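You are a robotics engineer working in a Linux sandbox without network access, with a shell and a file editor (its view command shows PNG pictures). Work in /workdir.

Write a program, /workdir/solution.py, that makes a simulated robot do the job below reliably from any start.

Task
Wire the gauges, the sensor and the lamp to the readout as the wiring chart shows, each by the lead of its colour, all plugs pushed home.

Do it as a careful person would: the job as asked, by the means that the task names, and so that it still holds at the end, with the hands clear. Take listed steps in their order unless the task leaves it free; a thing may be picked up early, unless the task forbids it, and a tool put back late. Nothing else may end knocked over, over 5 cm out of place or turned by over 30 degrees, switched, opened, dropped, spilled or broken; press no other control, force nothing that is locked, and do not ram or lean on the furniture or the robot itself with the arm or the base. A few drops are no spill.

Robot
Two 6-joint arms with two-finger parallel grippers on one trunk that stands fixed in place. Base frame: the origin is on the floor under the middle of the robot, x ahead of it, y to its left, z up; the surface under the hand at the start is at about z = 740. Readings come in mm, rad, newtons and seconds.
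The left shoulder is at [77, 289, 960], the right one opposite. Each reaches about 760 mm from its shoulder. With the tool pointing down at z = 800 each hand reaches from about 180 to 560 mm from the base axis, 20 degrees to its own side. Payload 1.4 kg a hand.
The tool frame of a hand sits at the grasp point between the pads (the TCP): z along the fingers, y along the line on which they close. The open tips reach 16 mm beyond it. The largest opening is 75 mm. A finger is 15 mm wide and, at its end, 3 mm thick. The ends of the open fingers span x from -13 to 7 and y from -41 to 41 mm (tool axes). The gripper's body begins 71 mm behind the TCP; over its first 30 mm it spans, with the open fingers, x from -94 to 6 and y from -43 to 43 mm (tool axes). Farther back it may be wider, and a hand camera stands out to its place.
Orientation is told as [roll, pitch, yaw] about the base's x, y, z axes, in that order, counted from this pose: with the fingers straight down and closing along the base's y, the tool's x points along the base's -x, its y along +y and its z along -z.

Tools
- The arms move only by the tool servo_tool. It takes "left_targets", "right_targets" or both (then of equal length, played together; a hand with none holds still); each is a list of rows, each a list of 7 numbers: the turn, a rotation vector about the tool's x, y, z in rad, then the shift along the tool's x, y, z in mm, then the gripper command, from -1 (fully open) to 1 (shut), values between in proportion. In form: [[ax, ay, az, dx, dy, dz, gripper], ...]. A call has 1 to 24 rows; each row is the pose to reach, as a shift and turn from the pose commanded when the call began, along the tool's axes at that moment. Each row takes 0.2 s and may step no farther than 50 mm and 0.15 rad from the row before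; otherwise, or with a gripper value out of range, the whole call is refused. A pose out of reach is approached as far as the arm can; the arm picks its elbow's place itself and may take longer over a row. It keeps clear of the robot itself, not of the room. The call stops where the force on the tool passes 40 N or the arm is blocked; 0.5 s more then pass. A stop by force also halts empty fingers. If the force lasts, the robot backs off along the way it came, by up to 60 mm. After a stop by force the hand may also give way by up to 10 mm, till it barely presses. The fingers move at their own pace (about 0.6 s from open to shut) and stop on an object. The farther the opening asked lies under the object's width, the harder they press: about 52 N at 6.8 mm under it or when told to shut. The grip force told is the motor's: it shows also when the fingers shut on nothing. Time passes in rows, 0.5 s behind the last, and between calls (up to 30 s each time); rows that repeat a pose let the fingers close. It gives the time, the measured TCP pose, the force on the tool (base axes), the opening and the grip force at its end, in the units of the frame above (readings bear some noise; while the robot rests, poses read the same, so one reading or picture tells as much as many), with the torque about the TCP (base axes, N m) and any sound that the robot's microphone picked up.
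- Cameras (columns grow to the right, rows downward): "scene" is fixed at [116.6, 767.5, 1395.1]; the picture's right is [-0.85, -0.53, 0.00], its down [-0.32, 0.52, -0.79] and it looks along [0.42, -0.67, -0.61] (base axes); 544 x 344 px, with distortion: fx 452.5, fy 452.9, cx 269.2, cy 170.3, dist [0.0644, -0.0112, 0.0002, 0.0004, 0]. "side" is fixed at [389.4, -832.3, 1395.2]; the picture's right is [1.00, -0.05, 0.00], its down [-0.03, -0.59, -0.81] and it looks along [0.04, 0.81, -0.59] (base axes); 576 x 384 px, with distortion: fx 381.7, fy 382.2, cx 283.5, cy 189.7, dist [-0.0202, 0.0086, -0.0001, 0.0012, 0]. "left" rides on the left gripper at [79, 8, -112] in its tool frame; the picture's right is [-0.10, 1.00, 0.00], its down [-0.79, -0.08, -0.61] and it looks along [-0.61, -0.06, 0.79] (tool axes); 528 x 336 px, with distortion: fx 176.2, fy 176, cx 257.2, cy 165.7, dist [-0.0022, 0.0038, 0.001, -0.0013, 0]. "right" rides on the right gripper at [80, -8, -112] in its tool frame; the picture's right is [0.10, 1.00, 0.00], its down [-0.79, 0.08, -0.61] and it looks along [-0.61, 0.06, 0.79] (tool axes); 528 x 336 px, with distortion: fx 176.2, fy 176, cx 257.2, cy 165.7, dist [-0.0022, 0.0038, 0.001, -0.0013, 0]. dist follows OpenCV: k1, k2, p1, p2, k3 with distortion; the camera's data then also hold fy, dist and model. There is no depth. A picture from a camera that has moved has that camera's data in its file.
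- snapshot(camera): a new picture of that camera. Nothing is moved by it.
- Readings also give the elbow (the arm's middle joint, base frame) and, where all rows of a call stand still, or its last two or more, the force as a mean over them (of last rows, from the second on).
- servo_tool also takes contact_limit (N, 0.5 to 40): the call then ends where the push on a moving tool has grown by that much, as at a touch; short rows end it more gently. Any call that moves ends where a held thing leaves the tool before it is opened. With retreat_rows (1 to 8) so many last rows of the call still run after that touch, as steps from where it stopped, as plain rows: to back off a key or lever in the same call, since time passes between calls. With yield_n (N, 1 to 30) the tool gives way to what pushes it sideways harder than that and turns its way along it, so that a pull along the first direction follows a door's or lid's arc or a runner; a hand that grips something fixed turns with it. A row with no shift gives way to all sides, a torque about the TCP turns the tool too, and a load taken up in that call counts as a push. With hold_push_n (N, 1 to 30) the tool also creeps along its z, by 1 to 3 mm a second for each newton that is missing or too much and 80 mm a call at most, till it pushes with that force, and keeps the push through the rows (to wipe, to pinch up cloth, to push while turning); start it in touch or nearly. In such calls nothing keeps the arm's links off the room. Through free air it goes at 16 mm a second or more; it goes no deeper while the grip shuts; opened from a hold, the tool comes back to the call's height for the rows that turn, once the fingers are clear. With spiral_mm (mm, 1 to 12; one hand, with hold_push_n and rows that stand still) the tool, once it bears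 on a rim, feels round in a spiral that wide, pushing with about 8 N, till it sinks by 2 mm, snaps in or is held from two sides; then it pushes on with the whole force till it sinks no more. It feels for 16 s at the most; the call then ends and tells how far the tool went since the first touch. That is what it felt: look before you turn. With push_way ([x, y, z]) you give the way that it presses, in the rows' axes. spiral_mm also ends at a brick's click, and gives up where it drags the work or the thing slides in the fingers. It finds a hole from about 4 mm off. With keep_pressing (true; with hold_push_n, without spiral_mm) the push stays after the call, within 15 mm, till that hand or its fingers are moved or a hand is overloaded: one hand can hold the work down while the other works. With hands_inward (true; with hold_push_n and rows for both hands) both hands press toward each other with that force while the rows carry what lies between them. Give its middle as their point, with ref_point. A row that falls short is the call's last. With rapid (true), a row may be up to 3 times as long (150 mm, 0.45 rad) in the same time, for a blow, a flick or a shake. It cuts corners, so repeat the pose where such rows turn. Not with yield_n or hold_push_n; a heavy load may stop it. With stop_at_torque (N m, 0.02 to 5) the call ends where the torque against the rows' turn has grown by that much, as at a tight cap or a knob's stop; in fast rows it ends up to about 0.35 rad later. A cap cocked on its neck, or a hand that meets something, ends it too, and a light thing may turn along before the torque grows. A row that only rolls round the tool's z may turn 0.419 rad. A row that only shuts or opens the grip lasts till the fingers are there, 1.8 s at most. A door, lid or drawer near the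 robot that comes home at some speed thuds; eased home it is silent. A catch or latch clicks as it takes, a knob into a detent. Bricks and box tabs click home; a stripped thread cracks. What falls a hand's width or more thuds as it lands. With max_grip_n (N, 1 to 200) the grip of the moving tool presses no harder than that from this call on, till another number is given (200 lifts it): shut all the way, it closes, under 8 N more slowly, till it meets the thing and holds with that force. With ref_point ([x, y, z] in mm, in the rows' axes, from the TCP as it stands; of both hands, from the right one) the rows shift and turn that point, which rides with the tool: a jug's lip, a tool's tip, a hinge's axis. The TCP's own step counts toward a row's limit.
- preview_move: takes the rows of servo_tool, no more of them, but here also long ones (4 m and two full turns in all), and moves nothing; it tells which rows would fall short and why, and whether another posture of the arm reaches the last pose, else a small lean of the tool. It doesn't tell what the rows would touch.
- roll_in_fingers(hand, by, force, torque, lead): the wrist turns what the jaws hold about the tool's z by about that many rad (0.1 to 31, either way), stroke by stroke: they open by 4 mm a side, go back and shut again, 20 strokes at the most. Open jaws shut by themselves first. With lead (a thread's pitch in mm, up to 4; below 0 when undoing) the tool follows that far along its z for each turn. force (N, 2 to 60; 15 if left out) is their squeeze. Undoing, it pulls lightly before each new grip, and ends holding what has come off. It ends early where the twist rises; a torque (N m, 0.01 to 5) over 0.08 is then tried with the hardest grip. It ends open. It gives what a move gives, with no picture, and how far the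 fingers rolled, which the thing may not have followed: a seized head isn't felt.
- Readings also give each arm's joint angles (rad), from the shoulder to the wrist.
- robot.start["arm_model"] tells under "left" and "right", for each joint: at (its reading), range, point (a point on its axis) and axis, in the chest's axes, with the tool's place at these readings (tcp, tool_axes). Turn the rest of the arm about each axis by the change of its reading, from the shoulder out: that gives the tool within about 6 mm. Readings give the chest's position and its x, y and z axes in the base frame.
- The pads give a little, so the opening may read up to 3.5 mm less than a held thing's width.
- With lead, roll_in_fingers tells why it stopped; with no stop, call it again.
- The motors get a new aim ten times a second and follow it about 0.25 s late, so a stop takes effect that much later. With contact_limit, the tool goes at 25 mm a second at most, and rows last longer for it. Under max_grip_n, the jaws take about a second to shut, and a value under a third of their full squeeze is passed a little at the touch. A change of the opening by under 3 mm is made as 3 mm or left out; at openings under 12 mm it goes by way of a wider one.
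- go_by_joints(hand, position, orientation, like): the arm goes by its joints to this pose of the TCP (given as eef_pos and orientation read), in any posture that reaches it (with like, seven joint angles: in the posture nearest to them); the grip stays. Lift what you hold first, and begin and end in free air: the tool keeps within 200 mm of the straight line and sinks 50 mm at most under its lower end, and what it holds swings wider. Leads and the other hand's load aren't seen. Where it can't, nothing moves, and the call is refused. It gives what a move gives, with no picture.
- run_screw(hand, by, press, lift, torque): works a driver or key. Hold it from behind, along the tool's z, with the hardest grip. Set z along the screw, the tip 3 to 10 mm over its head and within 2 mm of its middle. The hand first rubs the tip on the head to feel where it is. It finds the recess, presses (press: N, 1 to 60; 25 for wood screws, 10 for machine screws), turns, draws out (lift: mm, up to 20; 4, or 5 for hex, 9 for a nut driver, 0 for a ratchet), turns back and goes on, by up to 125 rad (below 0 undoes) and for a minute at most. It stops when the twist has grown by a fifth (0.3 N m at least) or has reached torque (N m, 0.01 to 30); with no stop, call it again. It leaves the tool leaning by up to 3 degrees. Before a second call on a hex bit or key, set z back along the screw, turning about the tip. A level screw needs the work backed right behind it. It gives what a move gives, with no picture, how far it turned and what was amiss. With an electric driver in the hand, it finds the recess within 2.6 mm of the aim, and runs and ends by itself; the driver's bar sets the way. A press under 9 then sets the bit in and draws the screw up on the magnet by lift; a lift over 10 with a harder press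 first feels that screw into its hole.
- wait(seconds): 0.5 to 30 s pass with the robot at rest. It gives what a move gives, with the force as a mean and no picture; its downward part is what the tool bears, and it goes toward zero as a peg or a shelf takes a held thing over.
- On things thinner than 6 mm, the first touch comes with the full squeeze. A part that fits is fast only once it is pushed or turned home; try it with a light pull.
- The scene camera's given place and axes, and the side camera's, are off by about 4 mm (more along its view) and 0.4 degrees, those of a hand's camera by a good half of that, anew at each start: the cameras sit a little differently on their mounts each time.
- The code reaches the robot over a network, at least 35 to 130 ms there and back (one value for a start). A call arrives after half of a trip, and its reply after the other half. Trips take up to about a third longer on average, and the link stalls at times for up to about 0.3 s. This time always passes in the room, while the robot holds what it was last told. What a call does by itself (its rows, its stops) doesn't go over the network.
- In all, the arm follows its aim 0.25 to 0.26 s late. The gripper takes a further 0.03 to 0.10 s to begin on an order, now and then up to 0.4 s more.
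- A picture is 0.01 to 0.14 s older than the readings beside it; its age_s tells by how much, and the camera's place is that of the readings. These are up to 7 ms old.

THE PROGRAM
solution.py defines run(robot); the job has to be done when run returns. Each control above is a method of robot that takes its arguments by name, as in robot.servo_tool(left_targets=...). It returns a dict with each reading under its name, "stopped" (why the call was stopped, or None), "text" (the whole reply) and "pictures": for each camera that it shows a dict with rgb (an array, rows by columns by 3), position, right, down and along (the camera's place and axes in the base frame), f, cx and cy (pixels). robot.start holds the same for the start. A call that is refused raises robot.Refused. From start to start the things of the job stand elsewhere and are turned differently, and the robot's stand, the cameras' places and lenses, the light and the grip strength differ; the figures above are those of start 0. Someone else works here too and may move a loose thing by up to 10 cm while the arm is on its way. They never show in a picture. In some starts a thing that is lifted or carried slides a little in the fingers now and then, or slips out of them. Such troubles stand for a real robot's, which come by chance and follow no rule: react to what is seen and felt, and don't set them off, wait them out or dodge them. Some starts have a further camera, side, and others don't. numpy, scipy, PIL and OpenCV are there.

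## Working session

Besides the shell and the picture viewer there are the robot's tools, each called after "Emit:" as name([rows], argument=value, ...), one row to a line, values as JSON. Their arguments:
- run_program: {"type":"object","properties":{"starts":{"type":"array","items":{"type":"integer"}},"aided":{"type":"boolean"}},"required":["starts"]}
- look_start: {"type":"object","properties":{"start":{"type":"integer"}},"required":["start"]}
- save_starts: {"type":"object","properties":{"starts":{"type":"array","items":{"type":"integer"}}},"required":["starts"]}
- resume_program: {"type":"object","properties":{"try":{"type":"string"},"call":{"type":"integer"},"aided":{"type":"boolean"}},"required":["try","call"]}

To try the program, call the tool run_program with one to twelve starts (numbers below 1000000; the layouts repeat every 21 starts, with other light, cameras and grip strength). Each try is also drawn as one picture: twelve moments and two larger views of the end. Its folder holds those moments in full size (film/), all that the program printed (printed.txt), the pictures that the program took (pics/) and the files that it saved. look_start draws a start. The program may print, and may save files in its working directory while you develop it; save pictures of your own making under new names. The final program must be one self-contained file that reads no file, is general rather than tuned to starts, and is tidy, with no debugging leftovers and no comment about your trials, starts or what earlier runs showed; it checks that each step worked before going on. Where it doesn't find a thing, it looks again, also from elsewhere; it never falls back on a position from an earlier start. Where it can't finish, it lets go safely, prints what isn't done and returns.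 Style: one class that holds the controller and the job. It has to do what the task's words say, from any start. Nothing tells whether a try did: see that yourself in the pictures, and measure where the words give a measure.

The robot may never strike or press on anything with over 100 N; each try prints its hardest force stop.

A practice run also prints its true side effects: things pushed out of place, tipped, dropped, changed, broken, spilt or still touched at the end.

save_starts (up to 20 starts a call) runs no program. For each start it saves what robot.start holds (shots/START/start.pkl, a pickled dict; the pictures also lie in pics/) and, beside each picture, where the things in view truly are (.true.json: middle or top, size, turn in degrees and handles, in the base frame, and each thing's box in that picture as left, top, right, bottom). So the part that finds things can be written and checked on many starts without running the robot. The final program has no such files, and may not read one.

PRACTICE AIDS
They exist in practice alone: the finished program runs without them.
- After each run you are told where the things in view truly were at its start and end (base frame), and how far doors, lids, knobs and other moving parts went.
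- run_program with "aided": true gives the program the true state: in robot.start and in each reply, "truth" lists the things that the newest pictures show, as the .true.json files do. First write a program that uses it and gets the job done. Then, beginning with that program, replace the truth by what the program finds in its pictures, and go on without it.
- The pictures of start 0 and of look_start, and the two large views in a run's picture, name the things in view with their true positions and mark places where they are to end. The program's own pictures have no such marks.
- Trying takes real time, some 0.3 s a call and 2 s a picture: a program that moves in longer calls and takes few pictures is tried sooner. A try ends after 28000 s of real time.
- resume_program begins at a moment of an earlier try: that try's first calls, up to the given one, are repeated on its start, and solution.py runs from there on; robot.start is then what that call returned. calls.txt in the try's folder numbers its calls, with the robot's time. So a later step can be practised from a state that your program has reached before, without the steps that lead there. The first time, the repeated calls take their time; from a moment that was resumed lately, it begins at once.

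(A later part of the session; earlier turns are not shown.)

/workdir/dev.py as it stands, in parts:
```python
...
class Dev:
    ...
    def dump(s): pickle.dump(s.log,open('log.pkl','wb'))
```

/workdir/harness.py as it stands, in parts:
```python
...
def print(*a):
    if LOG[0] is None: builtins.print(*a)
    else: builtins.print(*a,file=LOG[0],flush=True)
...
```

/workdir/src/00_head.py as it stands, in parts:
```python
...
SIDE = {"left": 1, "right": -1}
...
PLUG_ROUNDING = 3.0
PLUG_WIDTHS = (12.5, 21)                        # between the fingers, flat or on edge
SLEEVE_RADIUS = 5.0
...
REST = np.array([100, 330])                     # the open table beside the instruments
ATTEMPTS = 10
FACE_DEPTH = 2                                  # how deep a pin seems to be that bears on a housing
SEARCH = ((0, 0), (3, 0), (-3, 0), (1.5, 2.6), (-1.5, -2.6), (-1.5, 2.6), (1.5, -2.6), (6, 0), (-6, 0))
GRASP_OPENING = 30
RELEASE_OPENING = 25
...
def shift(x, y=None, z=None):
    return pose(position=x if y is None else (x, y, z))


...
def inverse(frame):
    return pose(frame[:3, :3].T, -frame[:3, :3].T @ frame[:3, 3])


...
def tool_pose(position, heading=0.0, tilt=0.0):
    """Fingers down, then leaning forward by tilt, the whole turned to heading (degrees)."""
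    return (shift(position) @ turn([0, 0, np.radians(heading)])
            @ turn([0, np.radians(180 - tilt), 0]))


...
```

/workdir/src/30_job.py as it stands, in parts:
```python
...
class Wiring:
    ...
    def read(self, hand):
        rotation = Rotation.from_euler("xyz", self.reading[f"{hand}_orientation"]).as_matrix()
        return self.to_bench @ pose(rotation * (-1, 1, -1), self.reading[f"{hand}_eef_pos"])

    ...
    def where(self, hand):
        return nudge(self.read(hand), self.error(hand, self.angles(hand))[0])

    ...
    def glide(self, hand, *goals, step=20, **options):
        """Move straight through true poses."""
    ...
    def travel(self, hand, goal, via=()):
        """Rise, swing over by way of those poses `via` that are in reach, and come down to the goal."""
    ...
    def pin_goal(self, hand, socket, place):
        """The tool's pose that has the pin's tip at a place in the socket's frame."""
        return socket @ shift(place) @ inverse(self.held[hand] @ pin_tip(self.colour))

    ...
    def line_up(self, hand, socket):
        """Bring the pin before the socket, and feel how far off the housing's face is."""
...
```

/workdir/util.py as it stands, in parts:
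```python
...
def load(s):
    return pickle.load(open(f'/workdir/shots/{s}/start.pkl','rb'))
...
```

```bash
cd /workdir && sed -n 331,620p src/30_job.py; cat src/40_run.py; cat harness.py
```

```text
        found = find_plugs(view, colour, plug[:2, 3], 26)
        if not found or found[0][1][:3, 2] @ plug[:3, 2] < 0.8:
            raise Trouble(f"the {colour} plug is not where it was")
        guesses = plug_guesses(view, found[0][1], self.error(hand, self.angles(hand))[1][2, 2])
        for height in (30, 17, 0, None):
            for k, (plug, doubt, score) in enumerate(guesses):
                plug, doubt, share = fit_plug(view, colour, plug, doubt + spread(0.6, 1))
                guesses[k] = (plug, doubt, score + share)
            plug = unrolled(max(guesses, key=lambda guess: guess[2])[0])
            if height is None:
                break
            tool = self.grasp_pose(plug, *way)
            if self.room(hand, [tool], GRASP_OPENING) < -1:
                raise Trouble(f"there is no room round the {colour} plug")
            self.glide(hand, shift(0, 0, height) @ tool, step=10)
            view = self.look(hand)
        held = inverse(self.where(hand)) @ plug
        self.grip(hand, 0)
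        if not self.holds_plug(hand):
            raise Trouble(f"the fingers missed the {colour} plug")
        self.held[hand] = squared(held)
        self.glide(hand, shift(0, 0, 45) @ tool)

    def holds_plug(self, hand):
        return PLUG_WIDTHS[0] < self.width(hand) < PLUG_WIDTHS[1]

    def pinch(self, hand, plug, spot, way):
        """Take a lead by its cable, at a spot that is given like a lying plug."""
        self.opening[hand] = GRASP_OPENING + 0.3 * abs(wrap(2 * way[1]) / 2)
        self.travel(hand, shift(0, 0, HOVER) @ self.grasp_pose(spot, *way))
        for height in (25, 10):
            view = self.look(hand)
            tint = likeness(view.rgb, self.colour).astype(np.float32)
            score, spot = find_cable(lambda points: sample(tint, view.project(points)), spot, 16)
            if score < 0.3:
                raise Trouble(f"the {self.colour} lead is not where it was")
            tool = self.grasp_pose(spot, *way)
            self.glide(hand, shift(0, 0, height) @ tool, step=10)
        for height in range(4, -17, -3):
            self.glide(hand, shift(0, 0, height) @ tool, pressing=True)
            if self.where(hand)[2, 3] - tool[2, 3] > height + 2.2:
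                break
        self.grip(hand, 0)
        if not THINNEST < self.width(hand) < 7:
            raise Trouble(f"the fingers missed the {self.colour} lead")
        ahead = lying_plug(*tool[:2, 3], heading_of(tool) - 180 * (abs(way[1]) > 90))
        self.held[hand] = squared(inverse(tool) @ ahead
                                  @ shift(0, 0, np.linalg.norm(plug[:2, 3] - spot[:2, 3])))
        self.glide(hand, shift(0, 0, 20) @ tool)

    def plan_rest(self, hand):
        """The tool's pose to lay the held plug in a free place, where it can be taken from behind."""
        gaps, held, side = self.gaps(1), self.held[hand], SIDE[hand]
        now, shoulder = self.where(hand), self.chain[hand].points[0]
        flip = 180 * (pin_angle(held) > 45)
        slope = np.radians(0 if flip else max(0, pin_angle(held) + 42))
        laid = (shift(min(0, 5 - 30 * np.sin(slope)), 0, 0) @ turn([0, slope, 0])
                @ turn([0, 0, np.radians(flip)]) @ inverse(held))
        options = []
        for x, y, roll in product(range(-40, 141, 20), range(160, 461, 20), range(-90, 91, 15)):
            place = np.array([x, side * y])
            plug = lying_plug(*place, bearing(place - shoulder[:2]) + roll)
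            tool = plug @ laid
            free = at_places(gaps, carry(plug, [(0, 0, z) for z in (-40, -20, 0, 20)]))
            ahead, bend = carry(plug, [(0, 0, 50), (0, 0, -150)])
            cost = (4 * max(0, 32 - free[1:].min()) + max(0, 15 - free[0])
                    + 0.3 * abs(wrap(heading_of(tool) - heading_of(now)))
                    + 0.15 * np.linalg.norm((x, y) - REST)
                    + 0.5 * max(0, abs(wrap(side * heading_of(plug) - 15)) - 20)
                    + 1.5 * max(0, 50 - box_distance(ahead, *box_limits(HOUSINGS.values())))
                    + max(0, TABLE[0] + 20 - bend[0]) + 3 * max(0, 45 - self.spare_lead(tool, held)))
            if abs(wrap(roll + flip)) <= 105:
                options.append((cost, plug))
        for _, plug in sorted(options, key=lambda option: option[0])[:400]:
            tools = (self.grasp_pose(plug, 15 if flip else 40, 0), plug @ laid)
            if self.room(hand, [*tools, *(shift(0, 0, 90) @ tool for tool in tools)], 60) > 8:
                return plug @ laid
        raise Trouble(f"there is no place to lay the {self.colour} plug")

    def put_down(self, hand):
        tool = self.plan_rest(hand)
        self.bring(hand, shift(0, 0, 30) @ tool)
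        self.look(hand)
        self.glide(hand, shift(0, 0, 1) @ tool, step=10)
        self.let_go(hand, GRASP_OPENING)
        self.glide(hand, shift(0, 0, 40) @ tool)

    def let_go(self, hand, opening):
        self.held[hand] = None
        self.grip(hand, opening)

    def options(self, hand, plugs):
        """What can be done with these plugs, the best first, as (ready, action, arguments).

        A lead keeps its bend.  It is first taken by the plug from which it bends outward, so that
        the other one comes to lie on the open table.
        """
        gaps, marks = self.gaps(0), np.nan_to_num(self.maps[self.colour])
        fit = FOR_DEVICE if self.tether is None else FOR_READOUT
        leads = [(plug, trace_cable(marks, plug)) for plug in plugs]
        inward = [self.tether is None and SIDE[hand] * bend_of(plug, spots + plugs) < 0
                  for plug, spots in leads]
        for wrong in (False, True):
            chosen = [lead for lead, flag in zip(leads, inward) if flag == wrong]
            for ways, (plug, _) in product((fit, FROM_BEHIND, FROM_AHEAD), chosen):
                way = self.plan_grasp(hand, plug, ways)
                if way:
                    yield ways is fit and not wrong, self.pick, (plug, way)
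            for margin, (plug, spots) in product((10, 2), chosen):
                for spot in spots:
                    way = (at_places(gaps, spot[:3, 3]) > 12
                           and self.plan_grasp(hand, spot, CABLE_WAYS, margin))
                    if way:
                        yield False, self.pinch, (plug, spot, way)
                        break

    def fetch(self, hand, skip):
        """Take a loose plug from behind, or else lay it better; tells which was done.

        So many of the best options are skipped, since they have just failed.
        """
        plugs = []
        for plugs in self.survey(hand):
            best = next(self.options(hand, plugs), (False,))
            if best[0] or len(plugs) >= (2 if self.tether is None else 1):
                break
        options = list(islice(self.options(hand, plugs), skip + 1))
        if not options:
            raise Trouble(f"no {self.colour} plug is found within reach")
        ready, action, arguments = options[skip % len(options)]
        action(hand, *arguments)
        if not ready:
            self.put_down(hand)
        return ready

    # ------------------------------------------------------------ plugging in

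    def check_held(self, hand):
        """Measure the plug's pose in the fingers anew; gives the line of sight to it."""
        view = self.look(hand).moved(inverse(self.where(hand)))
        if not self.holds_plug(hand):
            raise Trouble(f"the {self.colour} plug has slipped out")
        held, clear = find_held(view, self.colour, self.held[hand], self.width(hand))
        if clear > 2:
            self.held[hand] = held
        return unit((held[:3, 3] - view.eye) * (1, 0, 1))

    def plan_socket(self, hand, name):
        """The socket's frame, turned about its axis and leant a little to give the arm room."""
        def room(frame):
            tools = [frame @ shift(0, 0, z) @ inverse(self.held[hand]) for z in (-16, -55)]
            return np.clip(self.room(hand, tools, RELEASE_OPENING), -1, 10)

        headings = np.arange(-195, 111, 5) if name in READOUT_SOCKETS else np.zeros(1)
        for lean in (0, 3, -3):
            frames = [turn([0, 0, np.radians(SIDE[hand] * heading)]) @ pose(socket_frame(name)[:3, :3])
                      for heading in headings]
            frames = [shift(SOCKETS[name]) @ frame @ turn([0, np.radians(lean), 0]) for frame in frames]
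            rooms = np.array([room(frame) for frame in frames])
            rating = rooms + np.convolve(rooms, np.ones(5) / 5)[2:-2] - 9 * (headings < -90)
            if rooms.max() > ROOM_TO_PLUG:
                return frames[np.argmax(np.where(rooms > ROOM_TO_PLUG, rating, -np.inf))]
        raise Trouble(f"there is no room for the {hand} hand at socket {name}")

    def pin_goal(self, hand, socket, place):
        """The tool's pose that has the pin's tip at a place in the socket's frame."""
        return socket @ shift(place) @ inverse(self.held[hand] @ pin_tip(self.colour))

    def pin_place(self, hand, socket):
        return (inverse(socket) @ self.where(hand) @ self.held[hand] @ pin_tip(self.colour))[:3, 3]

    def press(self, hand, socket, spot, force, wiggle=0):
        """Push the pin on at a spot, with a sideways force that goes round; gives its depth."""
        depth = max(self.pin_place(hand, socket)[2], -1) + 1.2 * np.sign(force + 0.1)
        around = np.linspace(0, 2 * np.pi, 6, endpoint=False) if wiggle else []
        forces = [(wiggle * np.cos(a), wiggle * np.sin(a), force) for a in around] + [(0, 0, force)]
        self.bear(hand, self.pin_goal(hand, socket, (*spot, depth)), socket[:3, 3],
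                  np.array(forces) @ socket[:3, :3].T)
        return self.pin_place(hand, socket)[2]

    def probe(self, hand, socket, spot):
        """How deep the pin goes at this spot under a light push."""
        for depth in (-8, -4):
            self.glide(hand, self.pin_goal(hand, socket, (*spot, depth)))
        for force in (0, 2):
            depth = self.press(hand, socket, spot, force)
        for _ in range(8):
            before, depth = depth, self.press(hand, socket, spot, 4)
            if depth < before + 0.7:
                break
        return self.press(hand, socket, spot, 6)

    def back_off(self, hand, socket, depth):
        """Take the push off the pin and draw it back to this depth."""
        place = (*self.pin_place(hand, socket)[:2], depth)
        self.bear(hand, self.pin_goal(hand, socket, place), socket[:3, 3], np.zeros((1, 3)))

    def line_up(self, hand, socket):
        """Bring the pin before the socket, and feel how far off the housing's face is."""
        self.bring(hand, self.pin_goal(hand, socket, (0, 0, -30)))
        self.check_held(hand)
        self.glide(hand, self.pin_goal(hand, socket, (0, 0, -14)))
        sight = self.check_held(hand)
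        short = self.probe(hand, socket, BESIDE) - FACE_DEPTH
        self.back_off(hand, socket, short - 6)
        self.held[hand] = squared(shift(-short * sight / (sight @ self.held[hand][:3, 2]))
                                  @ self.held[hand])
        return short

    def push_home(self, hand, socket):
        """Push harder and harder while the pin goes in; tells whether it has snapped home."""
        spot = self.pin_place(hand, socket)[:2]
        self.heard.discard("snap")
        for force in PUSHES:
            home = "snap" in self.heard
            depth = self.press(hand, socket, spot, force, WIGGLE)
            if home or self.reading["stopped"] or not FACE_DEPTH + 0.3 * force < depth < 27:
                break
        self.press(hand, socket, spot, 0)
        return "snap" in self.heard

    def insert(self, hand, name):
        """Feel for the socket with the held plug, push that home and let go."""
        socket = self.plan_socket(hand, name)
        self.line_up(hand, socket)
        for spot in SEARCH:
            if self.probe(hand, socket, spot) > FACE_DEPTH + 1.2 and self.push_home(hand, socket):
                break
            self.back_off(hand, socket, -6)
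        else:
            self.glide(hand, self.pin_goal(hand, socket, (0, 0, -25)))
            raise Trouble(f"the {self.colour} pin did not find its socket")
        self.let_go(hand, RELEASE_OPENING)
        self.seated[name] = self.colour
        self.glide(hand, shift(0, 0, 15) @ self.where(hand) @ shift(0, 0, -30))

    # ------------------------------------------------------------ the job

    def connect(self, hand, name):
        """Put a loose plug of the lead in work into the socket; tells whether that worked."""
        failures = 0
        for _ in range(ATTEMPTS):
            try:
                if self.fetch(hand, failures):
                    self.insert(hand, name)
                    return True
                failures = 0
            except Trouble as trouble:
                print(f"Trying again: {trouble}.")
                failures = 0 if self.held[hand] is not None else failures + 1
                self.recover(hand)
        return False

    def recover(self, hand):
        """Lay down whatever the hand still holds, and lift the hand clear."""
        with suppress(Trouble):
            if self.held[hand] is not None:
                self.put_down(hand)
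        if self.opening[hand] == 0:
            self.let_go(hand, GRASP_OPENING)

    def park(self, hand):
        self.opening[hand] = GRASP_OPENING
        self.travel(hand, tool_pose((-60, SIDE[hand] * 420, 200), SIDE[hand] * 10))

    def wire_lead(self, hand, colour, device, channel):
        self.colour, self.tether = colour, None
        if device in self.seated or self.connect(hand, device):
            self.tether = np.subtract(DEVICE_SOCKETS[device], (44, 0, 0))
            if channel not in self.seated:
                self.connect(hand, channel)

    def wire(self):
        for hand in HANDS:
            self.look(hand)
            self.park(hand)
        for hand in HANDS:
            for lead in WIRING[hand]:
                self.wire_lead(hand, *lead)
            self.park(hand)


def run(robot):
    Wiring(robot).wire()
"""Development wrapper: logs, overlays, states for resuming."""
import inspect, re, pickle, os, glob, numpy as np, cv2, time
import wiring
from wiring import *
import builtins
LOG=[None]
def print(*a):
    if LOG[0] is None: builtins.print(*a)
    else: builtins.print(*a,file=LOG[0],flush=True)
wiring.print=print
np.set_printoptions(precision=1,suppress=True,linewidth=220)
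LAST={}
def tap(name):
    f=getattr(wiring,name)
    def g(*a,**k): LAST[name]=r=f(*a,**k); return r
    setattr(wiring,name,g)
for n in ('register','find_held','find_plugs','find_cable'): tap(n)
def overlay(view,k=2,extra=(),edges=True):
    im=cv2.resize((255*(view.rgb/255)**.75).astype(np.uint8),None,fx=k,fy=k,interpolation=cv2.INTER_CUBIC)
    def dots(P,c):
        for u in (view.project(P)+.5)*k-.5:
            if np.isfinite(u).all() and abs(u).max()<5000: cv2.circle(im,tuple(int(round(x*16)) for x in u),12,c,-1,cv2.LINE_AA,4)
    if edges:
        P=bench_edges(view)[0]
        if len(P): dots(P,(255,0,255))
        dots(np.array([p for p in SOCKETS.values() if (p-view.eye)@view.frame[:3,2]>20]).reshape(-1,3),(0,255,0))
    for plug in extra:
        dots(carry(plug,box_outline(np.zeros(3),PLUG_HALF,PLUG_ROUNDING,carry(inverse(plug),view.eye),3)[0]),(0,255,255)); dots(carry(plug,[(0,0,z) for z in (18,22,26,30)]),(255,255,0))
    return im
class Spy:
    def __init__(s,robot,job): s._r=robot; s._j=job; s.start=robot.start; s.Refused=robot.Refused; s.n=0; s.truth=None
    def __getattr__(s,name):
        f=getattr(s._r,name)
        def call(**kw):
            r=f(**kw); s.n+=1; s.truth=r.get('truth')
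            m=re.search(r'heard[^\n]*',r['text'])
            if m: print('   SOUND',s.n,m[0][:70])
            if r.get('stopped'): print('   STOP',s.n,r['stopped'])
            elif 'out of reach' in r['text']: print('   REACH',s.n)
            s._j.watch()
            return r
        return call
def lie(p): return '%s h%.0f'%(p[:2,3].round(),heading_of(p))
def hd(p): return '%s a%.0f'%(p[[0,2],3],pin_angle(p))
class Dev(Wiring):
    def __init__(s,robot,state=None):
        spy=Spy(robot,s); s.k=0; LOG[0]=open('log.txt','w')
        if state:
            s.__dict__.update(pickle.load(open(glob.glob(f'/workdir/runs/{state[0]}*/state_{state[1]}.pkl')[0],'rb'))); s.robot=spy; spy.n=s.calls
        else: super().__init__(spy); pickle.dump(robot.start,open('start.pkl','wb'))
    def mark(s,name):
        s.calls=s.robot.n; print('MARK',name,'call',s.calls,'t',s.reading['t'],'look',s.k)
        d={k:v for k,v in s.__dict__.items() if k not in('robot','last','raw')}; d['reading']={k:v for k,v in s.reading.items() if k!='pictures'}
        pickle.dump(d,open(f'state_{name}.pkl','wb'))
    def place(s,hand,picture):
        tool=s.where(hand); view=super().place(hand,picture); c,_,backing=LAST['register']; corr=difference(c@tool,tool)
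        s.k+=1; s.last=view
        print(f'  look {s.k} {hand} call {s.robot.n} backing',round(backing),'corr',corr[:3],np.degrees(corr[3:]),s.versus(hand))
        v=replace(view,rgb=view.rgb.astype(np.uint8),blocked=view.blocked.astype(np.uint8))
        pickle.dump(dict(view=v,raw={k:x for k,x in picture.items() if k!='rgb'},reading={k:x for k,x in s.reading.items() if k!='pictures'},hand=hand,tool=s.where(hand),read=s.read(hand),held=s.held[hand],truth=s.truth(),colour=s.colour,mount=s.mounting[hand],width=s.width(hand),seated=dict(s.seated)),open(f'look_{s.k:03d}.pkl','wb'))
        return view
    def truth(s):
        if not s.robot.truth: return []
        O=pickle.load(open('/workdir/O.pkl','rb'))[int(os.getcwd().split('start')[-1].split('_')[0])%21]
        return [(t['name'],np.array(t['centre'])-(*O[:2],740),t['yaw'],t['tilt']) for t in s.robot.truth if t['name'].endswith('plug')]
    def versus(s,hand):
        T=s.truth()
        if not T or s.held[hand] is None: return ''
        P=s.where(hand)@s.held[hand]; t=min(T,key=lambda t:np.linalg.norm(t[1]-P[:3,3]))
        mid=(PIN_LENGTH[t[0].split()[0]]-12)/2
        return 'T-e %s tilt %d/%.0f'%((carry(inverse(P),t[1])-(0,0,mid)).round(1),t[3],np.degrees(np.arccos(abs(P[2,2]))))
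    def survey(s,hand):
        for plugs in super().survey(hand):
            print('  survey',s.k,*['%.2f %s;'%(c,lie(p)) for c,p in LAST['find_plugs']]); yield plugs
    def pick(s,hand,plug,way):
        print('  PICK',lie(plug),way); super().pick(hand,plug,way); print('  held',s.k,'w',s.width(hand),hd(s.held[hand]),s.versus(hand))
    def pinch(s,hand,plug,spot,way):
        print('  PINCH',lie(plug),'at',lie(spot),way); super().pinch(hand,plug,spot,way); print('  held',s.k,'w',s.width(hand))
    def plan_rest(s,hand):
        t=super().plan_rest(hand); print('  REST',lie(t@s.held[hand])); return t
    def check_held(s,hand,*a):
        r=super().check_held(hand,*a); print('  check',s.k,'clear %.1f w'%LAST['find_held'][1],s.width(hand),hd(LAST['find_held'][0]),s.versus(hand)); return r
    def plan_socket(s,hand,name):
        s.mark(f'{name}_held'); s.target=name; f=super().plan_socket(hand,name); print('  socket',name,'heading %.0f'%heading_of(f),'lean %.0f'%np.degrees(np.arccos(min(1,f[:3,2]@socket_frame(name)[:3,2])))); return f
    def grip(s,hand,opening,*a):
        super().grip(hand,opening,*a)
        if opening==0: print('  grip w',s.width(hand))
    def watch(s):
        T=s.truth(); W=s.__dict__.setdefault('watched',{})
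        for name,c in s.seated.items():
            fr=socket_frame(name); C=[t for t in T if t[0].startswith(c)]
            if not C: continue
            t=min(C,key=lambda t:np.linalg.norm(t[1]-carry(fr,(0,0,-16))))
            p=np.r_[carry(inverse(fr),t[1])+(0,0,16-(PIN_LENGTH[c]-12)/2),t[3]/3]
            if np.linalg.norm(p[:3])>60: continue
            if name not in W or np.abs(W[name]-p).max()>1.2:
                W[name]=p; print('  WATCH',s.robot.n,name,p[:3].round(),t[3],[f.function for f in inspect.stack(0)[3:9] if f.filename.endswith('wiring.py')])
    def line_up(s,hand,socket):
        r=super().line_up(hand,socket); print('  short %.1f'%r,hd(s.held[hand]),s.versus(hand)); return r
    def insert(s,hand,name):
        super().insert(hand,name); s.mark(f'{name}_done')
    def let_go(s,hand,opening):
        if opening==RELEASE_OPENING and getattr(s,'target',None): s.seated[s.target]=s.colour; s.watch()
        super().let_go(hand,opening)
    def press(s,hand,socket,spot,force,*a):
        r=super().press(hand,socket,spot,force,*a)
        T=[t for t in s.truth() if t[0].startswith(s.colour)]; tr=''
        if T:
            t=min(T,key=lambda t:np.linalg.norm(t[1]-socket[:3,3])); tr='true %s %d'%((carry(inverse(socket),t[1])+(0,0,16+PIN_LENGTH[s.colour]-(PIN_LENGTH[s.colour]-12)/2)).round(),t[3])
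        if abs(force)>4: print('  press',force,s.pin_place(hand,socket).round(1),'F',(s.reading[hand+'_ft_force']@socket[:3,:3]).round(),'snap' in s.reading['text'],tr)
        return r
def pivoted(held,angle):
    P=np.array([-5,0,2.5]); return shift(P)@turn([0,np.radians(angle-pin_angle(held)),0])@shift(-P)@held
def getlook(run,k):
    d=pickle.load(open(glob.glob(f'/workdir/runs/{run}*/look_{k:03d}.pkl')[0],'rb')); v=d['view']; d['view']=replace(v,rgb=v.rgb.astype(np.float32),blocked=v.blocked.astype(np.float32))
    for c in hand_hulls(d['width']): d['view'].cover(carry(d['tool'],c))
    return d
```

```bash
cd /workdir && python - <<'E'
import pickle
O=pickle.load(open('O.pkl','rb')); print(type(O), O[12]); 
import numpy as np
O[12]=np.array([352,80,740.]) if len(O[12])==3 else np.array([352,80.]); pickle.dump(O,open('O.pkl','wb'))
E
cat t30.py; python t30.py 028_start0 | cut -c1-200 | tail -50; cat lg2.py
```

```text
<class 'list'> [356.  82. 740.]
import sys; from harness import *
for run in sys.argv[1:]:
    print(run); last={}
    fs=sorted(glob.glob(f'runs/{run}*/look_*.pkl'))
    for f in fs:
        d=pickle.load(open(f,'rb'))
        for name,c in d['seated'].items():
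            fr=socket_frame(name)
            T=[t for t in d['truth'] if t[0].startswith(c)]
            if not T: continue
            t=min(T,key=lambda t:np.linalg.norm(t[1]-carry(fr,(0,0,-16))))
            p=carry(inverse(fr),t[1])+(0,0,16-(PIN_LENGTH[c]-12)/2)
            if np.linalg.norm(p)>60: continue
            key=(tuple(np.round(p)),)
            if name not in last or np.abs(last[name]-p).max()>1.2:
                print(' ',f[-7:-4],d['hand'],name,c,p.round(1),'tilt',t[3]); last[name]=p
028_start0
  012 left micrometer red [-1.  0.  0.] tilt 88
  033 left 3 red [-0.  0.  1.] tilt 0
  047 left height gauge yellow [0. 0. 0.] tilt 89
  055 right 2 yellow [-0.  1.  1.] tilt 1
  063 right ring gauge blue [-1.  0.  0.] tilt 89
  071 right 1 blue [-0. -1. -1.] tilt 1
  095 right sensor black [ 0.  0. -2.] tilt 90
  103 right TRIG black [-0.  2. -2.] tilt 5
  111 right lamp orange [0. 0. 0.] tilt 89
import sys,glob,re
for run in sys.argv[1:]:
  for f in sorted(glob.glob(f'/workdir/runs/{run}*/log.txt')):
    print('==',f.split('/')[-2]); out=[]
    for l in open(f):
        l=l.rstrip().replace('[0. 0.] share 0.00','').replace('pitch 0.0 roll 0.0 share 0.00','').replace(' share 0.00','')
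        l=re.sub(r' \(the readings are from after.*','',l); l=re.sub(r'\s+',' ',l).strip().replace('[ ','[').replace(' ]',']').replace('. ',' ').replace('.]',']')
        if l.startswith(('look','down','cable','pinched')): continue
        if l.startswith('table') and out and out[-1].startswith('table'): out.pop()
        if l.startswith(('press','pivot')):
            l=l.replace(' False','').replace(' True','!').replace('true ','T')
            if out and out[-1][:5]==l[:5]: out[-1]+=' |'+l[5:]; continue
        out.append(l)
    print('\n'.join(out))
```

```bash
cd /workdir && grep -c snap runs/02[5-8]*/log.txt; grep -n "SOUND" runs/02[5-8]*/log.txt | grep -v snap | cut -c1-160; python lg2.py 028_start0 | cut -c1-330 | grep -A4 -E "socket (1|TRIG|sensor) " | head -60
```

```text
runs/025_start0/log.txt:0
runs/025_start2/log.txt:0
runs/026_start0/log.txt:5
runs/026_start12/log.txt:5
runs/027_start0/log.txt:0
runs/027_start21/log.txt:0
runs/028_start0/log.txt:10
runs/028_start12/log.txt:8
runs/026_start0/log.txt:50:   SOUND 59 heard: pop
runs/026_start0/log.txt:66:   SOUND 79 heard: pop
runs/026_start0/log.txt:93:   SOUND 112 heard: pop
runs/026_start0/log.txt:109:   SOUND 132 heard: pop
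runs/026_start12/log.txt:55:   SOUND 67 heard: pop
runs/026_start12/log.txt:71:   SOUND 87 heard: pop
runs/026_start12/log.txt:98:   SOUND 121 heard: pop
runs/026_start12/log.txt:115:   SOUND 142 heard: pop
socket 1 heading 165
check 68 clear 2.3 w 15.1 [-2 15.4] a-45 T-e [-1.1 0.1 -1.2] tilt 4/3
check 69 clear 2.0 w 15.1 [-2.2 15.3] a-45 T-e [-0.3 -0.9 -2.2] tilt 1/0
press 6 [0.5 11.9 5.8] F [-0 2 -7] T[-2 10 1] 0
short 3.8 [-0.1 12] a-45 T-e [-0.7 -0.1 2] tilt 0/1
--
socket sensor heading -0
check 79 clear 2.8 w 15.0 [-4.4 6.9] a-50 T-e [6 -0.2 -1.3] tilt 127/88
check 80 clear 2.8 w 15.0 [-4.6 6.8] a-50 T-e [6.6 -0.7 -1.8] tilt 128/89
press 6 [-1.2 7.8 9] F [-3 -2 -9] T[5 8 6] 128
short 7.0 [-0.4 1] a-50 T-e [8.4 -0.2 5] tilt 128/90
--
socket sensor heading -0
check 92 clear 5.6 w 15.0 [-0.8 15.3] a-65 T-e [-0.5 -0.5 -2.6] tilt 94/88
check 93 clear 5.4 w 15.0 [-0.4 15.5] a-66 T-e [-0.4 -0.9 -2.2] tilt 92/89
press 6 [-1.1 9.5 4.7] F [-0 -2 -6] T[-2 10 0] 91
short 2.7 [1.3 12.8] a-66 T-e [1.2 -0.4 0.9] tilt 91/89
--
socket TRIG heading -55
check 100 clear 3.3 w 15.1 [-1.1 15.3] a-45 T-e [0.8 -0.8 -1] tilt 1/1
check 101 clear 3.8 w 15.1 [-0.6 15.7] a-43 T-e [0.1 -0.7 -0.5] tilt 0/1
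press 6 [-0.9 8.1 4.3] F [-3 0 -9] T[-0 7 2] 1
short 2.3 [0.7 13.7] a-43 T-e [-0 -1.1 2] tilt 1/0
```

```bash
cd /workdir && python lg2.py 028_start0 | grep -E "^(press|SOUND|STOP|MARK|socket|short|Trying)" | cut -c1-420 | sed -n 1,200p | grep -B3 -A2 "SOUND" | cut -c1-400
```

```text
press 6 [-0.9 9 5.1] F [-3 0 -9] T[0 8 0] 89
short 3.1 [1.1 14.8] a-51 T-e [0.6 -0.4 -0.4] tilt 89/90
press 6 [-0.7 0.9 2.5] F [-1 1 -7] T[0 -2 0] 88 | 6 [2.4 1.2 2.7] F [-2 0 -6] T[4 -2 0] 88 | 6 [-3.3 -0.2 2.8] F [-2 1 -6] T[-2 -3 0] 88 | 6 [-1.7 3.8 11.2] F [-6 0 -10] T[-1 0 8] 88 | 10 [-3.1 3.8 12.6] F [1 -0 -9] T[-1 0 9] 88 | 14 [-3.6 4.2 14.2] F [-1 -2 -14] T[-1 0 10] 88 | 18 [-4 4.8 15.9] F [-2 -1 -19] T[-1 0 10] 88
SOUND 67 heard: snap
press 22 [-4.7 4.6 20.6] F [0 -1 -20]! T[-1 0 14] 88 | 26 [-5.3 5.5 22] F [-2 -1 -27] T[-1 0 14] 87
MARK micrometer_done call 71 t 84.7 look 11
--
press 6 [-1 9.2 1.2] F [0 1 -4] T[1 10 1] 1
short -0.8 [-3.9 14.6] a-44 T-e [-0.2 1.1 0.6] tilt 1/0
press 6 [-1.4 -0.6 10.2] F [-0 -0 -6] T[-0 0 9] 1 | 10 [-2.2 -1.1 12.2] F [-1 -1 -9] T[-0 0 10] 1
SOUND 277 heard: snap
press 14 [-2 -0.7 17.6] F [1 -1 -9]! T[-0 0 15] 1 | 18 [-1.1 -0.1 19] F [-1 -0 -17] T[-0 0 15] 0
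MARK 3_done call 281 t 307.3 look 32
--
press 6 [-0.4 10.4 3.3] F [-2 -1 -8] T[1 8 0] 89
short 1.3 [-1.2 12.3] a-51 T-e [0.1 -0.3 0.1] tilt 89/89
press 6 [-1.4 1.5 10] F [-2 1 -8] T[0 0 8] 89 | 10 [-2.8 2.2 11.7] F [2 0 -9] T[0 0 9] 89 | 14 [-2.6 2.4 13.9] F [-4 1 -14] T[0 0 10] 89
SOUND 336 heard: snap
press 18 [-4.2 2.7 18.5] F [3 -0 -13]! T[0 0 14] 89 | 22 [-4 2.9 19.8] F [-6 1 -25] T[-1 0 14] 88
MARK height gauge_done call 340 t 389.3 look 46
--
press 6 [-0.6 10.5 2] F [0 0 -5] T[2 11 1] 2
short 0.0 [-1.7 13.7] a-45 T-e [0.1 1.2 0.7] tilt 2/0
press 6 [-0.9 0.5 9.6] F [-0 -0 -5] T[-1 0 9] 2 | 10 [-0.9 1.2 12.1] F [-2 0 -9] T[-1 0 10] 2 | 14 [-0.8 1.4 13.8] F [-3 -1 -16] T[-1 0 11] 2
SOUND 375 heard: snap
press 18 [-1.5 1.7 18.3] F [-1 -0 -16]! T[-1 0 15] 2 | 22 [-0.8 3.4 20.2] F [-6 0 -25] T[-1 0 15] 3
MARK 2_done call 379 t 441.6 look 54
--
press 33 [5.4 -6.2 2.1] F [-0 0 0] T[3 -4 -3] 86 | 6 [4.1 -1.4 6.2] F [-2 -1 -7] T[4 2 0] 88 | 10 [5.7 -1.5 7.3] F [-2 -2 -10] T[6 2 0] 88 | 14 [5.4 -1.7 8.3] F [-3 -1 -14] T[6 2 0] 88 | 18 [4.4 -2.2 9.2] F [-2 -1 -16] T[6 2 0] 88 | 22 [4.2 -3 10.4] F [-2 -1 -20] T[6 2 0] 88 | 26 [3.5 -3.7 12] F [-3 1 -22] T[6 2 1] 88 | 30 [4.1 -4.3 12.6] F [-6 -1 -27] T[6 2 1] 87
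STOP 435 stopped in row 5 (right hand): the arm was blocked; the commanded pose is now the measured one
press 33 [11.2 -7.2 2.2] F [0 0 0] T[9 -5 -3] 85 | 6 [-3.2 -1.9 6.1] F [-2 1 -5] T[-3 1 0] 89 | 10 [-1.9 -3 10.3] F [6 -1 -5] T[-1 0 4] 89 | 14 [-3.1 -3.1 15.6] F [7 -1 -6] T[-1 0 8] 89 | 18 [-2.3 -4.5 19] F [2 -2 -15] T[-1 0 10] 89
SOUND 448 heard: snap
press 22 [-3.6 -5.2 24.4] F [1 -0 -17]! T[-1 0 14] 89 | 26 [-3.3 -5.8 25.6] F [-1 -3 -26] T[-1 0 14] 87
MARK ring gauge_done call 452 t 543.8 look 62
--
press 6 [0.5 11.9 5.8] F [-0 2 -7] T[-2 10 1] 0
short 3.8 [-0.1 12] a-45 T-e [-0.7 -0.1 2] tilt 0/1
press 6 [-1.4 0.2 7.7] F [1 0 -3] T[-0 0 7] 0 | 10 [-2.4 0.5 11] F [0 0 -8] T[-0 0 10] 0 | 14 [-2.1 0.9 13.4] F [0 -1 -14] T[-0 0 11] 0
SOUND 488 heard: snap
press 18 [-3.6 0.6 17.5] F [1 0 -19]! T[-0 0 14] 1 | 22 [-3 2.9 20.9] F [-1 2 -25] T[-0 0 14] 0
MARK 1_done call 492 t 595.5 look 70
--
press 6 [-1.1 9.5 4.7] F [-0 -2 -6] T[-2 10 0] 91
short 2.7 [1.3 12.8] a-66 T-e [1.2 -0.4 0.9] tilt 91/89
press 6 [0.1 -2.3 4.4] F [1 -0 -7] T[0 0 3] 91 | 10 [-0.2 -2.6 7.1] F [-0 -2 -10] T[0 0 5] 91 | 14 [-1.5 -3.2 9.6] F [0 0 -10] T[0 0 6] 91
SOUND 715 heard: snap
press 18 [-2 -3.3 13.4] F [-3 -1 -18]! T[0 0 9] 91 | 22 [-1.8 -4.1 14.5] F [-2 -2 -27] T[0 0 8] 90
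MARK sensor_done call 719 t 848.0 look 94
--
press 6 [-0.9 8.1 4.3] F [-3 0 -9] T[-0 7 2] 1
short 2.3 [0.7 13.7] a-43 T-e [-0 -1.1 2] tilt 1/0
press 6 [-1.9 0.2 4.7] F [1 -1 -6] T[1 -1 4] 2 | 10 [-2.7 0.2 7.1] F [-0 0 -8] T[1 -1 6] 1 | 14 [-1 -0.1 8.8] F [0 1 -12] T[0 -0 7] 1 | 18 [-1.8 -0.4 11] F [1 -0 -16] T[0 -0 8] 1
SOUND 755 heard: snap
press 22 [-1.5 -0.6 13.4] F [-1 0 -21]! T[0 -0 9] 1 | 26 [-1.8 -1.2 14.6] F [0 0 -21] T[0 -0 10] 0
MARK TRIG_done call 759 t 899.2 look 102
--
press 6 [-0.4 8.2 1.8] F [-2 1 -8] T[1 9 0] 89
short -0.2 [-2.9 15] a-50 T-e [0.3 -1.1 0.1] tilt 89/89
press 6 [-1.2 -2.2 5.5] F [-3 -0 -8] T[0 0 4] 90 | 10 [-2.2 -2.7 7.1] F [-0 -0 -9] T[0 -1 4] 90 | 14 [-3.4 -2.5 9.3] F [-3 -0 -13] T[0 -1 6] 89
SOUND 793 heard: snap
press 18 [-3.6 -2.6 14.4] F [-0 -1 -17]! T[0 0 10] 90 | 22 [-3.5 -3.6 15.7] F [-7 -1 -25] T[0 0 10] 89
MARK lamp_done call 797 t 947.9 look 110
--
press 6 [-0.6 6.8 5.6] F [-4 0 -9] T[-1 6 1] 1
short 3.6 [-0.3 11.8] a-42 T-e [0.6 -0.7 2.4] tilt 1/1
press 6 [-1.4 -0 4.7] F [-1 -0 -7] T[-0 -0 4] 0 | 10 [-2.1 0 6.8] F [-0 -1 -8] T[-0 -0 6] 1 | 14 [-3.2 0 8.2] F [-1 1 -12] T[-0 -0 6] 1
SOUND 868 heard: snap
press 18 [-4.3 0.1 12.9] F [0 2 -13]! T[0 -0 11] 0 | 22 [-2.6 -1 14.2] F [-1 -0 -21] T[0 -0 11] 1
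MARK OUT_done call 872 t 1042.5 look 126
```

```bash
cd /workdir && python - <<'E'
import re
s=open('src/30_job.py').read()
s=s.replace('''    def plan_socket(self, hand, name):
        """The socket's frame, turned about its axis and leant a little to give the arm room."""
        def room(frame):
            tools = [frame @ shift(0, 0, z) @ inverse(self.held[hand]) for z in (-16, -55)]
            return np.clip(self.room(hand, tools, RELEASE_OPENING), -1, 10)

''','''    def room_to_plug(self, hand, socket):
        tools = [socket @ shift(0, 0, z) @ inverse(self.held[hand]) for z in (-16, -55)]
        return np.clip(self.room(hand, tools, RELEASE_OPENING), -1, 10)

    def plan_socket(self, hand, name):
        """The socket's frame, turned about its axis and leant a little to give the arm room."""
''')
s=s.replace("rooms = np.array([room(frame) for frame in frames])","rooms = np.array([self.room_to_plug(hand, frame) for frame in frames])")
s=s.replace('''        self.line_up(hand, socket)
        for spot in SEARCH:
''','''        self.line_up(hand, socket)
        if self.room_to_plug(hand, socket) < 0.5:
            self.glide(hand, self.pin_goal(hand, socket, (0, 0, -30)))
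            socket = self.plan_socket(hand, name)
            self.line_up(hand, socket)
        for spot in SEARCH:
''')
s=s.replace('''        self.opening[hand] = GRASP_OPENING
        self.travel(hand, tool_pose((-60, SIDE[hand] * 420, 200), SIDE[hand] * 10))
''','''        self.opening[hand] = GRASP_OPENING
        for _ in range(3):
            with suppress(Trouble):
                return self.travel(hand, tool_pose((-60, SIDE[hand] * 420, 200), SIDE[hand] * 10))
            with suppress(Trouble):
                self.glide(hand, shift(0, 0, 30) @ self.where(hand))
''')
open('src/30_job.py','w').write(s)
h=open('src/00_head.py').read()
h=h.replace("PLUG_WIDTHS = (12.5, 21) ","PLUG_WIDTHS = (12.5, 22) ").replace("ATTEMPTS = 10","ATTEMPTS = 6")
open('src/00_head.py','w').write(h)
E
sh build.sh && python -c "import harness" && cat solution.py
```

```text
import sys; sys.path.insert(0,'/workdir')
from harness import *
def run(robot): Dev(robot).wire()
```

Emit:
run_program(starts=[12,2], aided=true)

```text
start 12: the program ran to its end; ended at 1186 s after 940 calls; force stops 2, the hardest at 40 N; side effects: none; picture: runs/029_start12/film.png
truly, at the start (base frame, mm): yellow lead middle [451.0, 397.0, 743.0]; yellow plug middle [434.0, 284.0, 748.0], turned 57.0 degrees; yellow plug middle [364.0, 323.0, 748.0], turned 75.0 degrees; red lead middle [580.0, 548.0, 743.0]; red plug middle [550.0, 438.0, 748.0], turned 50.0 degrees; red plug middle [485.0, 485.0, 748.0], turned 69.0 degrees; blue lead middle [463.0, -386.0, 743.0]; blue plug middle [501.0, -279.0, 748.0], turned 99.0 degrees; blue plug middle [421.0, -281.0, 748.0], turned 96.0 degrees; black lead middle [632.0, -384.0, 743.0]; black plug middle [641.0, -273.0, 748.0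], turned 105.0 degrees; black plug middle [564.0, -296.0, 748.0], turned 99.0 degrees; orange lead middle [413.0, -259.0, 743.0]; orange plug middle [463.0, -160.0, 748.0], turned 87.0 degrees; orange plug middle [384.0, -152.0, 748.0], turned 87.0 degrees; end mill pack middle [342.0, -830.0, 758.0], turned -86.0 degrees
truly, at the end (base frame, mm): yellow lead middle [439.0, 171.0, 796.0]; yellow plug middle [382.0, 121.0, 795.0], turned 166.0 degrees; yellow plug middle [502.0, 285.0, 774.0], turned -106.0 degrees; red lead middle [424.0, 75.0, 795.0]; red plug middle [502.0, 150.0, 774.0], turned 83.0 degrees; red plug middle [382.0, 80.0, 795.0], turned -119.0 degrees; blue lead middle [379.0, 68.0, 815.0]; blue plug middle [382.0, 160.0, 796.0], turned -12.0 degrees; blue plug middle [502.0, 25.0, 774.0], turned -85.0 degrees; black lead middle [408.0, 21.0, 812.0]; black plug middle [382.0, 41.0, 801.0], turned 125.0 degrees; black plug middle [500.0, -70.0, 774.0], turned -65.0 degrees; orange lead middle [442.0, -43.0, 804.0]; orange plug middle [382.0, 0.0, 797.0], turned 115.0 degrees; orange plug middle [500.0, -154.0, 774.0], turned -166.0 degrees

start 2: the program ran to its end; ended at 614 s after 452 calls; force stops 0; side effects: none; picture: runs/029_start2/film.png
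truly, at the start (base frame, mm): yellow lead middle [360.0, 190.0, 743.0]; yellow plug middle [402.0, 85.0, 748.0], turned 88.0 degrees; yellow plug middle [322.0, 83.0, 748.0], turned 106.0 degrees; red lead middle [560.0, 359.0, 743.0]; red plug middle [559.0, 246.0, 748.0], turned 64.0 degrees; red plug middle [485.0, 275.0, 748.0], turned 84.0 degrees; blue lead middle [417.0, -540.0, 743.0]; blue plug middle [437.0, -428.0, 748.0], turned 85.0 degrees; blue plug middle [358.0, -442.0, 748.0], turned 105.0 degrees; black lead middle [534.0, -554.0, 743.0]; black plug middle [618.0, -481.0, 748.0], turned 60.0 degrees; black plug middle [548.0, -444.0, 748.0], turned 54.0 degrees; orange lead middle [453.0, -364.0, 744.0]; orange plug middle [414.0, -268.0, 748.0], turned 175.0 degrees; orange plug middle [350.0, -317.0, 748.0], turned 125.0 degrees
truly, at the end (base frame, mm): yellow lead middle [398.0, -27.0, 797.0]; yellow plug middle [382.0, -80.0, 795.0], turned 60.0 degrees; yellow plug middle [502.0, 85.0, 774.0], turned -49.0 degrees; red lead middle [425.0, -134.0, 782.0]; red plug middle [382.0, -120.0, 795.0], turned 60.0 degrees; red plug middle [502.0, -50.0, 774.0], turned -112.0 degrees; blue lead middle [402.0, -518.0, 744.0]; blue plug middle [457.0, -429.0, 748.0], turned 62.0 degrees; blue plug middle [473.0, -453.0, 749.0], turned -152.0 degrees; black lead middle [397.0, -177.0, 802.0]; black plug middle [382.0, -162.0, 798.0], turned 110.0 degrees; black plug middle [500.0, -270.0, 774.0], turned 93.0 degrees; orange lead middle [426.0, -236.0, 798.0]; orange plug middle [382.0, -200.0, 797.0], turned 104.0 degrees; orange plug middle [500.0, -355.0, 774.0], turned 170.0 degrees
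```

```bash
cd /workdir; python lg2.py 029_start12 | grep -vE "^(press|check)" | cut -c1-200
```

```text
== 029_start12
survey 3 0.93 [134 406] h-129; 0.73 [198 361] h-123;
PICK [134 406] h-129 (15, 180)
grip w 15.2
held 7 w 14.9 [0.9 11.2] a104 T-e [-1.5 3 1.4] tilt 90/89
REST [60 420] h135
survey 9 0.94 [57 413] h-63; 0.94 [133 427] h-66;
PICK [57 413] h-63 (40, 0)
grip w 14.9
held 13 w 14.9 [-1.5 15.2] a-51 T-e [0.9 -1.7 -1.6] tilt 90/89
MARK micrometer_held call 34 t 51.0 look 13
socket micrometer heading -0 lean 0
short 2.3 [0.1 13.3] a-52 T-e [1.5 2.1 0.1] tilt 87/90
STOP 73 stopped in row 7 (left hand): the arm was blocked; the commanded pose is now the measured one
Trying again: the red pin did not find its socket.
REST [80 420] h-2
survey 17 0.76 [98 425] h-3;
survey 18 0.78 [103 427] h-3; 0.64 [102 408] h-36;
PICK [98 425] h-3 (40, 0)
grip w 14.9
held 22 w 14.9 [1.2 15.1] a-45 T-e [-2.6 -2.2 -25.4] tilt 92/83
MARK micrometer_held call 139 t 164.5 look 22
socket micrometer heading -0 lean 0
short 23.0 [12.8 -5.7] a-47 T-e [0.9 2 -3] tilt 86/90
MARK micrometer_held call 153 t 180.5 look 24
Trying again: there is no room for the left hand at socket micrometer.
REST [80 420] h-2
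survey 26 0.92 [78 413] h-0; 0.90 [59 299] h-18;
PICK [59 299] h-18 (40, 0)
grip w 15.2
held 30 w 15.2 [-2 13.6] a-51 T-e [-1.8 -1 -3.9] tilt 87/90
MARK micrometer_held call 170 t 205.7 look 30
socket micrometer heading -0 lean 0
short 4.9 [-0.4 8.7] a-47 T-e [0.9 2.5 0.6] tilt 90/90
SOUND 193 heard: snap
WATCH 195 micrometer [0 0 0] 89 ['connect', 'wire_lead', 'wire']
MARK micrometer_done call 197 t 238.8 look 32
survey 33 0.97 [15 275] h66;
PICK [15 275] h66 (25, 0)
grip w 20.5
STOP 209 stopped in row 2 (left hand): the force on the tool passed its limit at 40 N
held 37 w 15.2 [-2 13.4] a-65 T-e [-5.5 0.3 16.2] tilt 102/89
REST [100 320] h60
survey 39 0.94 [103 311] h51;
PICK [103 311] h51 (47, 0)
grip w 14.9
held 43 w 14.9 [-1.1 15.1] a-44 T-e [0.9 -0.2 -2.2] tilt 90/89
MARK 3_held call 226 t 282.8 look 43
socket 3 heading 60 lean 0
short 1.5 [-0.4 13.7] a-42 T-e [1.4 0.6 1.9] tilt 1/1
SOUND 249 heard: snap
WATCH 251 3 [-0 0 1] 0 ['connect', 'wire_lead', 'wire']
MARK 3_done call 253 t 317.4 look 45
survey 46 0.97 [5 238] h-117; 0.92 [82 205] h-126;
PICK [5 238] h-117 (15, 180)
grip w 15.2
held 50 w 15.2 [1.1 11.5] a105 T-e [-0.4 0.3 -0.7] tilt 90/90
REST [80 340] h123
survey 52 0.89 [80 337] h-57; 0.87 [105 335] h-84;
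PICK [80 337] h-57 (40, 0)
grip w 0.0
Trying again: the fingers missed the yellow plug.
survey 57 0.97 [73 332] h-63; 0.97 [103 332] h-84;
PICK [73 332] h-63 (25, 0)
grip w 15.2
held 61 w 15.2 [-4 13.5] a-65 T-e [0.6 -1.5 0.2] tilt 90/89
REST [100 400] h-5
survey 63 0.97 [99 398] h-9; 0.97 [78 310] h-15;
PICK [78 310] h-15 (40, 0)
grip w 15.2
held 67 w 15.2 [-1.1 14.6] a-49 T-e [-0 -1.3 0.2] tilt 90/89
MARK height gauge_held call 312 t 407.5 look 67
socket height gauge heading -0 lean 0
short -0.0 [-1.4 14.4] a-51 T-e [0.6 0.2 -0.1] tilt 89/89
SOUND 334 heard: snap
WATCH 336 height gauge [-1 0 0] 88 ['connect', 'wire_lead', 'wire']
MARK height gauge_done call 338 t 438.2 look 69
survey 70 0.97 [90 380] h36;
PICK [90 380] h36 (47, 0)
grip w 15.2
held 74 w 15.2 [-1.1 15.2] a-44 T-e [0.5 -1.3 -1.5] tilt 90/89
MARK 2_held call 350 t 454.9 look 74
socket 2 heading 80 lean 0
short 2.4 [-0.1 12.9] a-45 T-e [0 1.1 1.1] tilt 2/1
Trying again: the yellow pin did not find its socket.
REST [100 340] h32
survey 78 0.93 [91 351] h-24;
PICK [91 351] h-24 (47, 0)
grip w 15.2
held 82 w 15.2 [-1.4 13.7] a-37 T-e [-0.1 -2.2 -1.2] tilt 83/84
MARK 2_held call 477 t 608.5 look 82
socket 2 heading 75 lean 0
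short 1.3 [-2 11.9] a-38 T-e [0 1 1.1] tilt 3/1
SOUND 501 heard: snap
WATCH 503 2 [-0 2 1] 4 ['connect', 'wire_lead', 'wire']
MARK 2_done call 505 t 646.7 look 84
survey 85 0.96 [69 -361] h90; 0.91 [148 -361] h90;
PICK [69 -361] h90 (40, 0)
grip w 15.2
held 89 w 15.2 [-1.8 14.6] a-50 T-e [0.8 -0.2 -3.3] tilt 90/90
MARK ring gauge_held call 518 t 667.8 look 89
socket ring gauge heading -0 lean 0
short -4.7 [-4.3 19] a-52 T-e [3.9 -7 2.6] tilt 89/90
Trying again: the blue pin did not find its socket.
REST [140 -420] h-5
survey 93 0.95 [117 -399] h-45; 0.89 [115 -305] h27;
PICK [117 -399] h-45 (40, 0)
grip w 15.2
held 97 w 15.2 [-1.5 14.4] a-50 T-e [1.6 -1.7 -0.1] tilt 90/90
MARK ring gauge_held call 615 t 769.8 look 97
socket ring gauge heading -0 lean 0
short -1.7 [-2.3 16] a-51 T-e [2.7 -4.7 1.7] tilt 88/90
SOUND 675 heard: snap
WATCH 677 ring gauge [-1 0 0] 88 ['connect', 'wire_lead', 'wire']
MARK ring gauge_done call 679 t 837.8 look 99
survey 100 0.93 [116 -304] h-45;
PICK [116 -304] h-45 (47, 0)
grip w 14.9
held 104 w 14.9 [-2.3 14.6] a-41 T-e [1.1 -1.3 -0.1] tilt 86/88
MARK 1_held call 691 t 853.2 look 104
socket 1 heading 170 lean 0
short 2.3 [-1.8 12.2] a-40 T-e [-1.7 0.3 2] tilt 3/1
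SOUND 718 heard: snap
WATCH 719 1 [2 0 1] 5 ['connect', 'wire_lead', 'wire']
WATCH 720 1 [-0 0 0] 1 ['grip', 'let_go', 'insert']
MARK 1_done call 721 t 894.5 look 106
survey 107 0.77 [210 -378] h114;
survey 108 0.89 [287 -354] h111; 0.87 [211 -375] h102; 0.71 [340 -219] h-84;
PICK [210 -378] h114 (5, 0)
grip w 15.2
held 112 w 15.2 [-5.7 12.1] a-85 T-e [-0.5 0.3 -0.1] tilt 90/89
REST [140 -360] h3
survey 114 0.86 [138 -361] h3; 0.82 [135 -439] h-0;
PICK [138 -361] h3 (40, 0)
grip w 15.2
held 118 w 14.9 [-2.2 15] a-50 T-e [0.1 -1.5 -3.6] tilt 90/90
MARK sensor_held call 754 t 947.6 look 118
socket sensor heading -0 lean 0
short 1.9 [-1.2 13.3] a-50 T-e [1.9 -2.4 1.2] tilt 90/89
SOUND 777 heard: snap
WATCH 779 sensor [0 0 0] 89 ['connect', 'wire_lead', 'wire']
MARK sensor_done call 781 t 979.8 look 120
survey 121 0.86 [86 -377] h-54;
PICK [86 -377] h-54 (47, 0)
grip w 15.2
held 125 w 15.2 [-0.9 14.3] a-43 T-e [0.6 -0.8 -1.6] tilt 89/89
MARK TRIG_held call 793 t 995.9 look 125
socket TRIG heading -55 lean 0
short 2.3 [-0 12.1] a-42 T-e [1 -1.1 1.3] tilt 1/1
SOUND 841 heard: snap
STOP 841 stopped in row 2 (right hand): the force on the tool passed its limit at 40 N
WATCH 842 TRIG [-0 1 -3] 1 ['connect', 'wire_lead', 'wire']
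MARK TRIG_done call 844 t 1058.0 look 127
survey 128 0.93 [112 -234] h69; 0.93 [47 -206] h66;
PICK [47 -206] h66 (40, 0)
grip w 14.9
held 132 w 14.9 [-2.2 14.6] a-51 T-e [0.8 1 -1] tilt 90/90
MARK lamp_held call 856 t 1074.8 look 132
socket lamp heading -0 lean 0
short 0.5 [-1.9 14.2] a-51 T-e [1 -1.7 0.8] tilt 89/89
SOUND 877 heard: snap
WATCH 879 lamp [-1 0 0] 88 ['connect', 'wire_lead', 'wire']
MARK lamp_done call 881 t 1106.2 look 134
survey 135 0.74 [121 -234] h45; 0.51 [117 169] h-90; 0.50 [101 209] h105;
PINCH [121 -234] h45 at [84 -266] h35 (20, 0)
grip w 2.2
held 137 w 1.9
REST [80 -340] h7
survey 139 0.96 [93 -351] h-24;
PICK [93 -351] h-24 (47, 0)
grip w 15.2
held 143 w 14.9 [-0.9 14.1] a-43 T-e [-0 -3.2 -1.8] tilt 90/89
MARK OUT_held call 911 t 1147.5 look 143
socket OUT heading -65 lean 0
short 2.9 [1.2 12] a-43 T-e [1 -0.9 2] tilt 0/0
SOUND 933 heard: snap
WATCH 935 OUT [-0 0 1] 1 ['connect', 'wire_lead', 'wire']
MARK OUT_done call 937 t 1179.8 look 145
STOP 938 stopped in row 3 (right hand): the arm was blocked; the commanded pose is now the measured one
```

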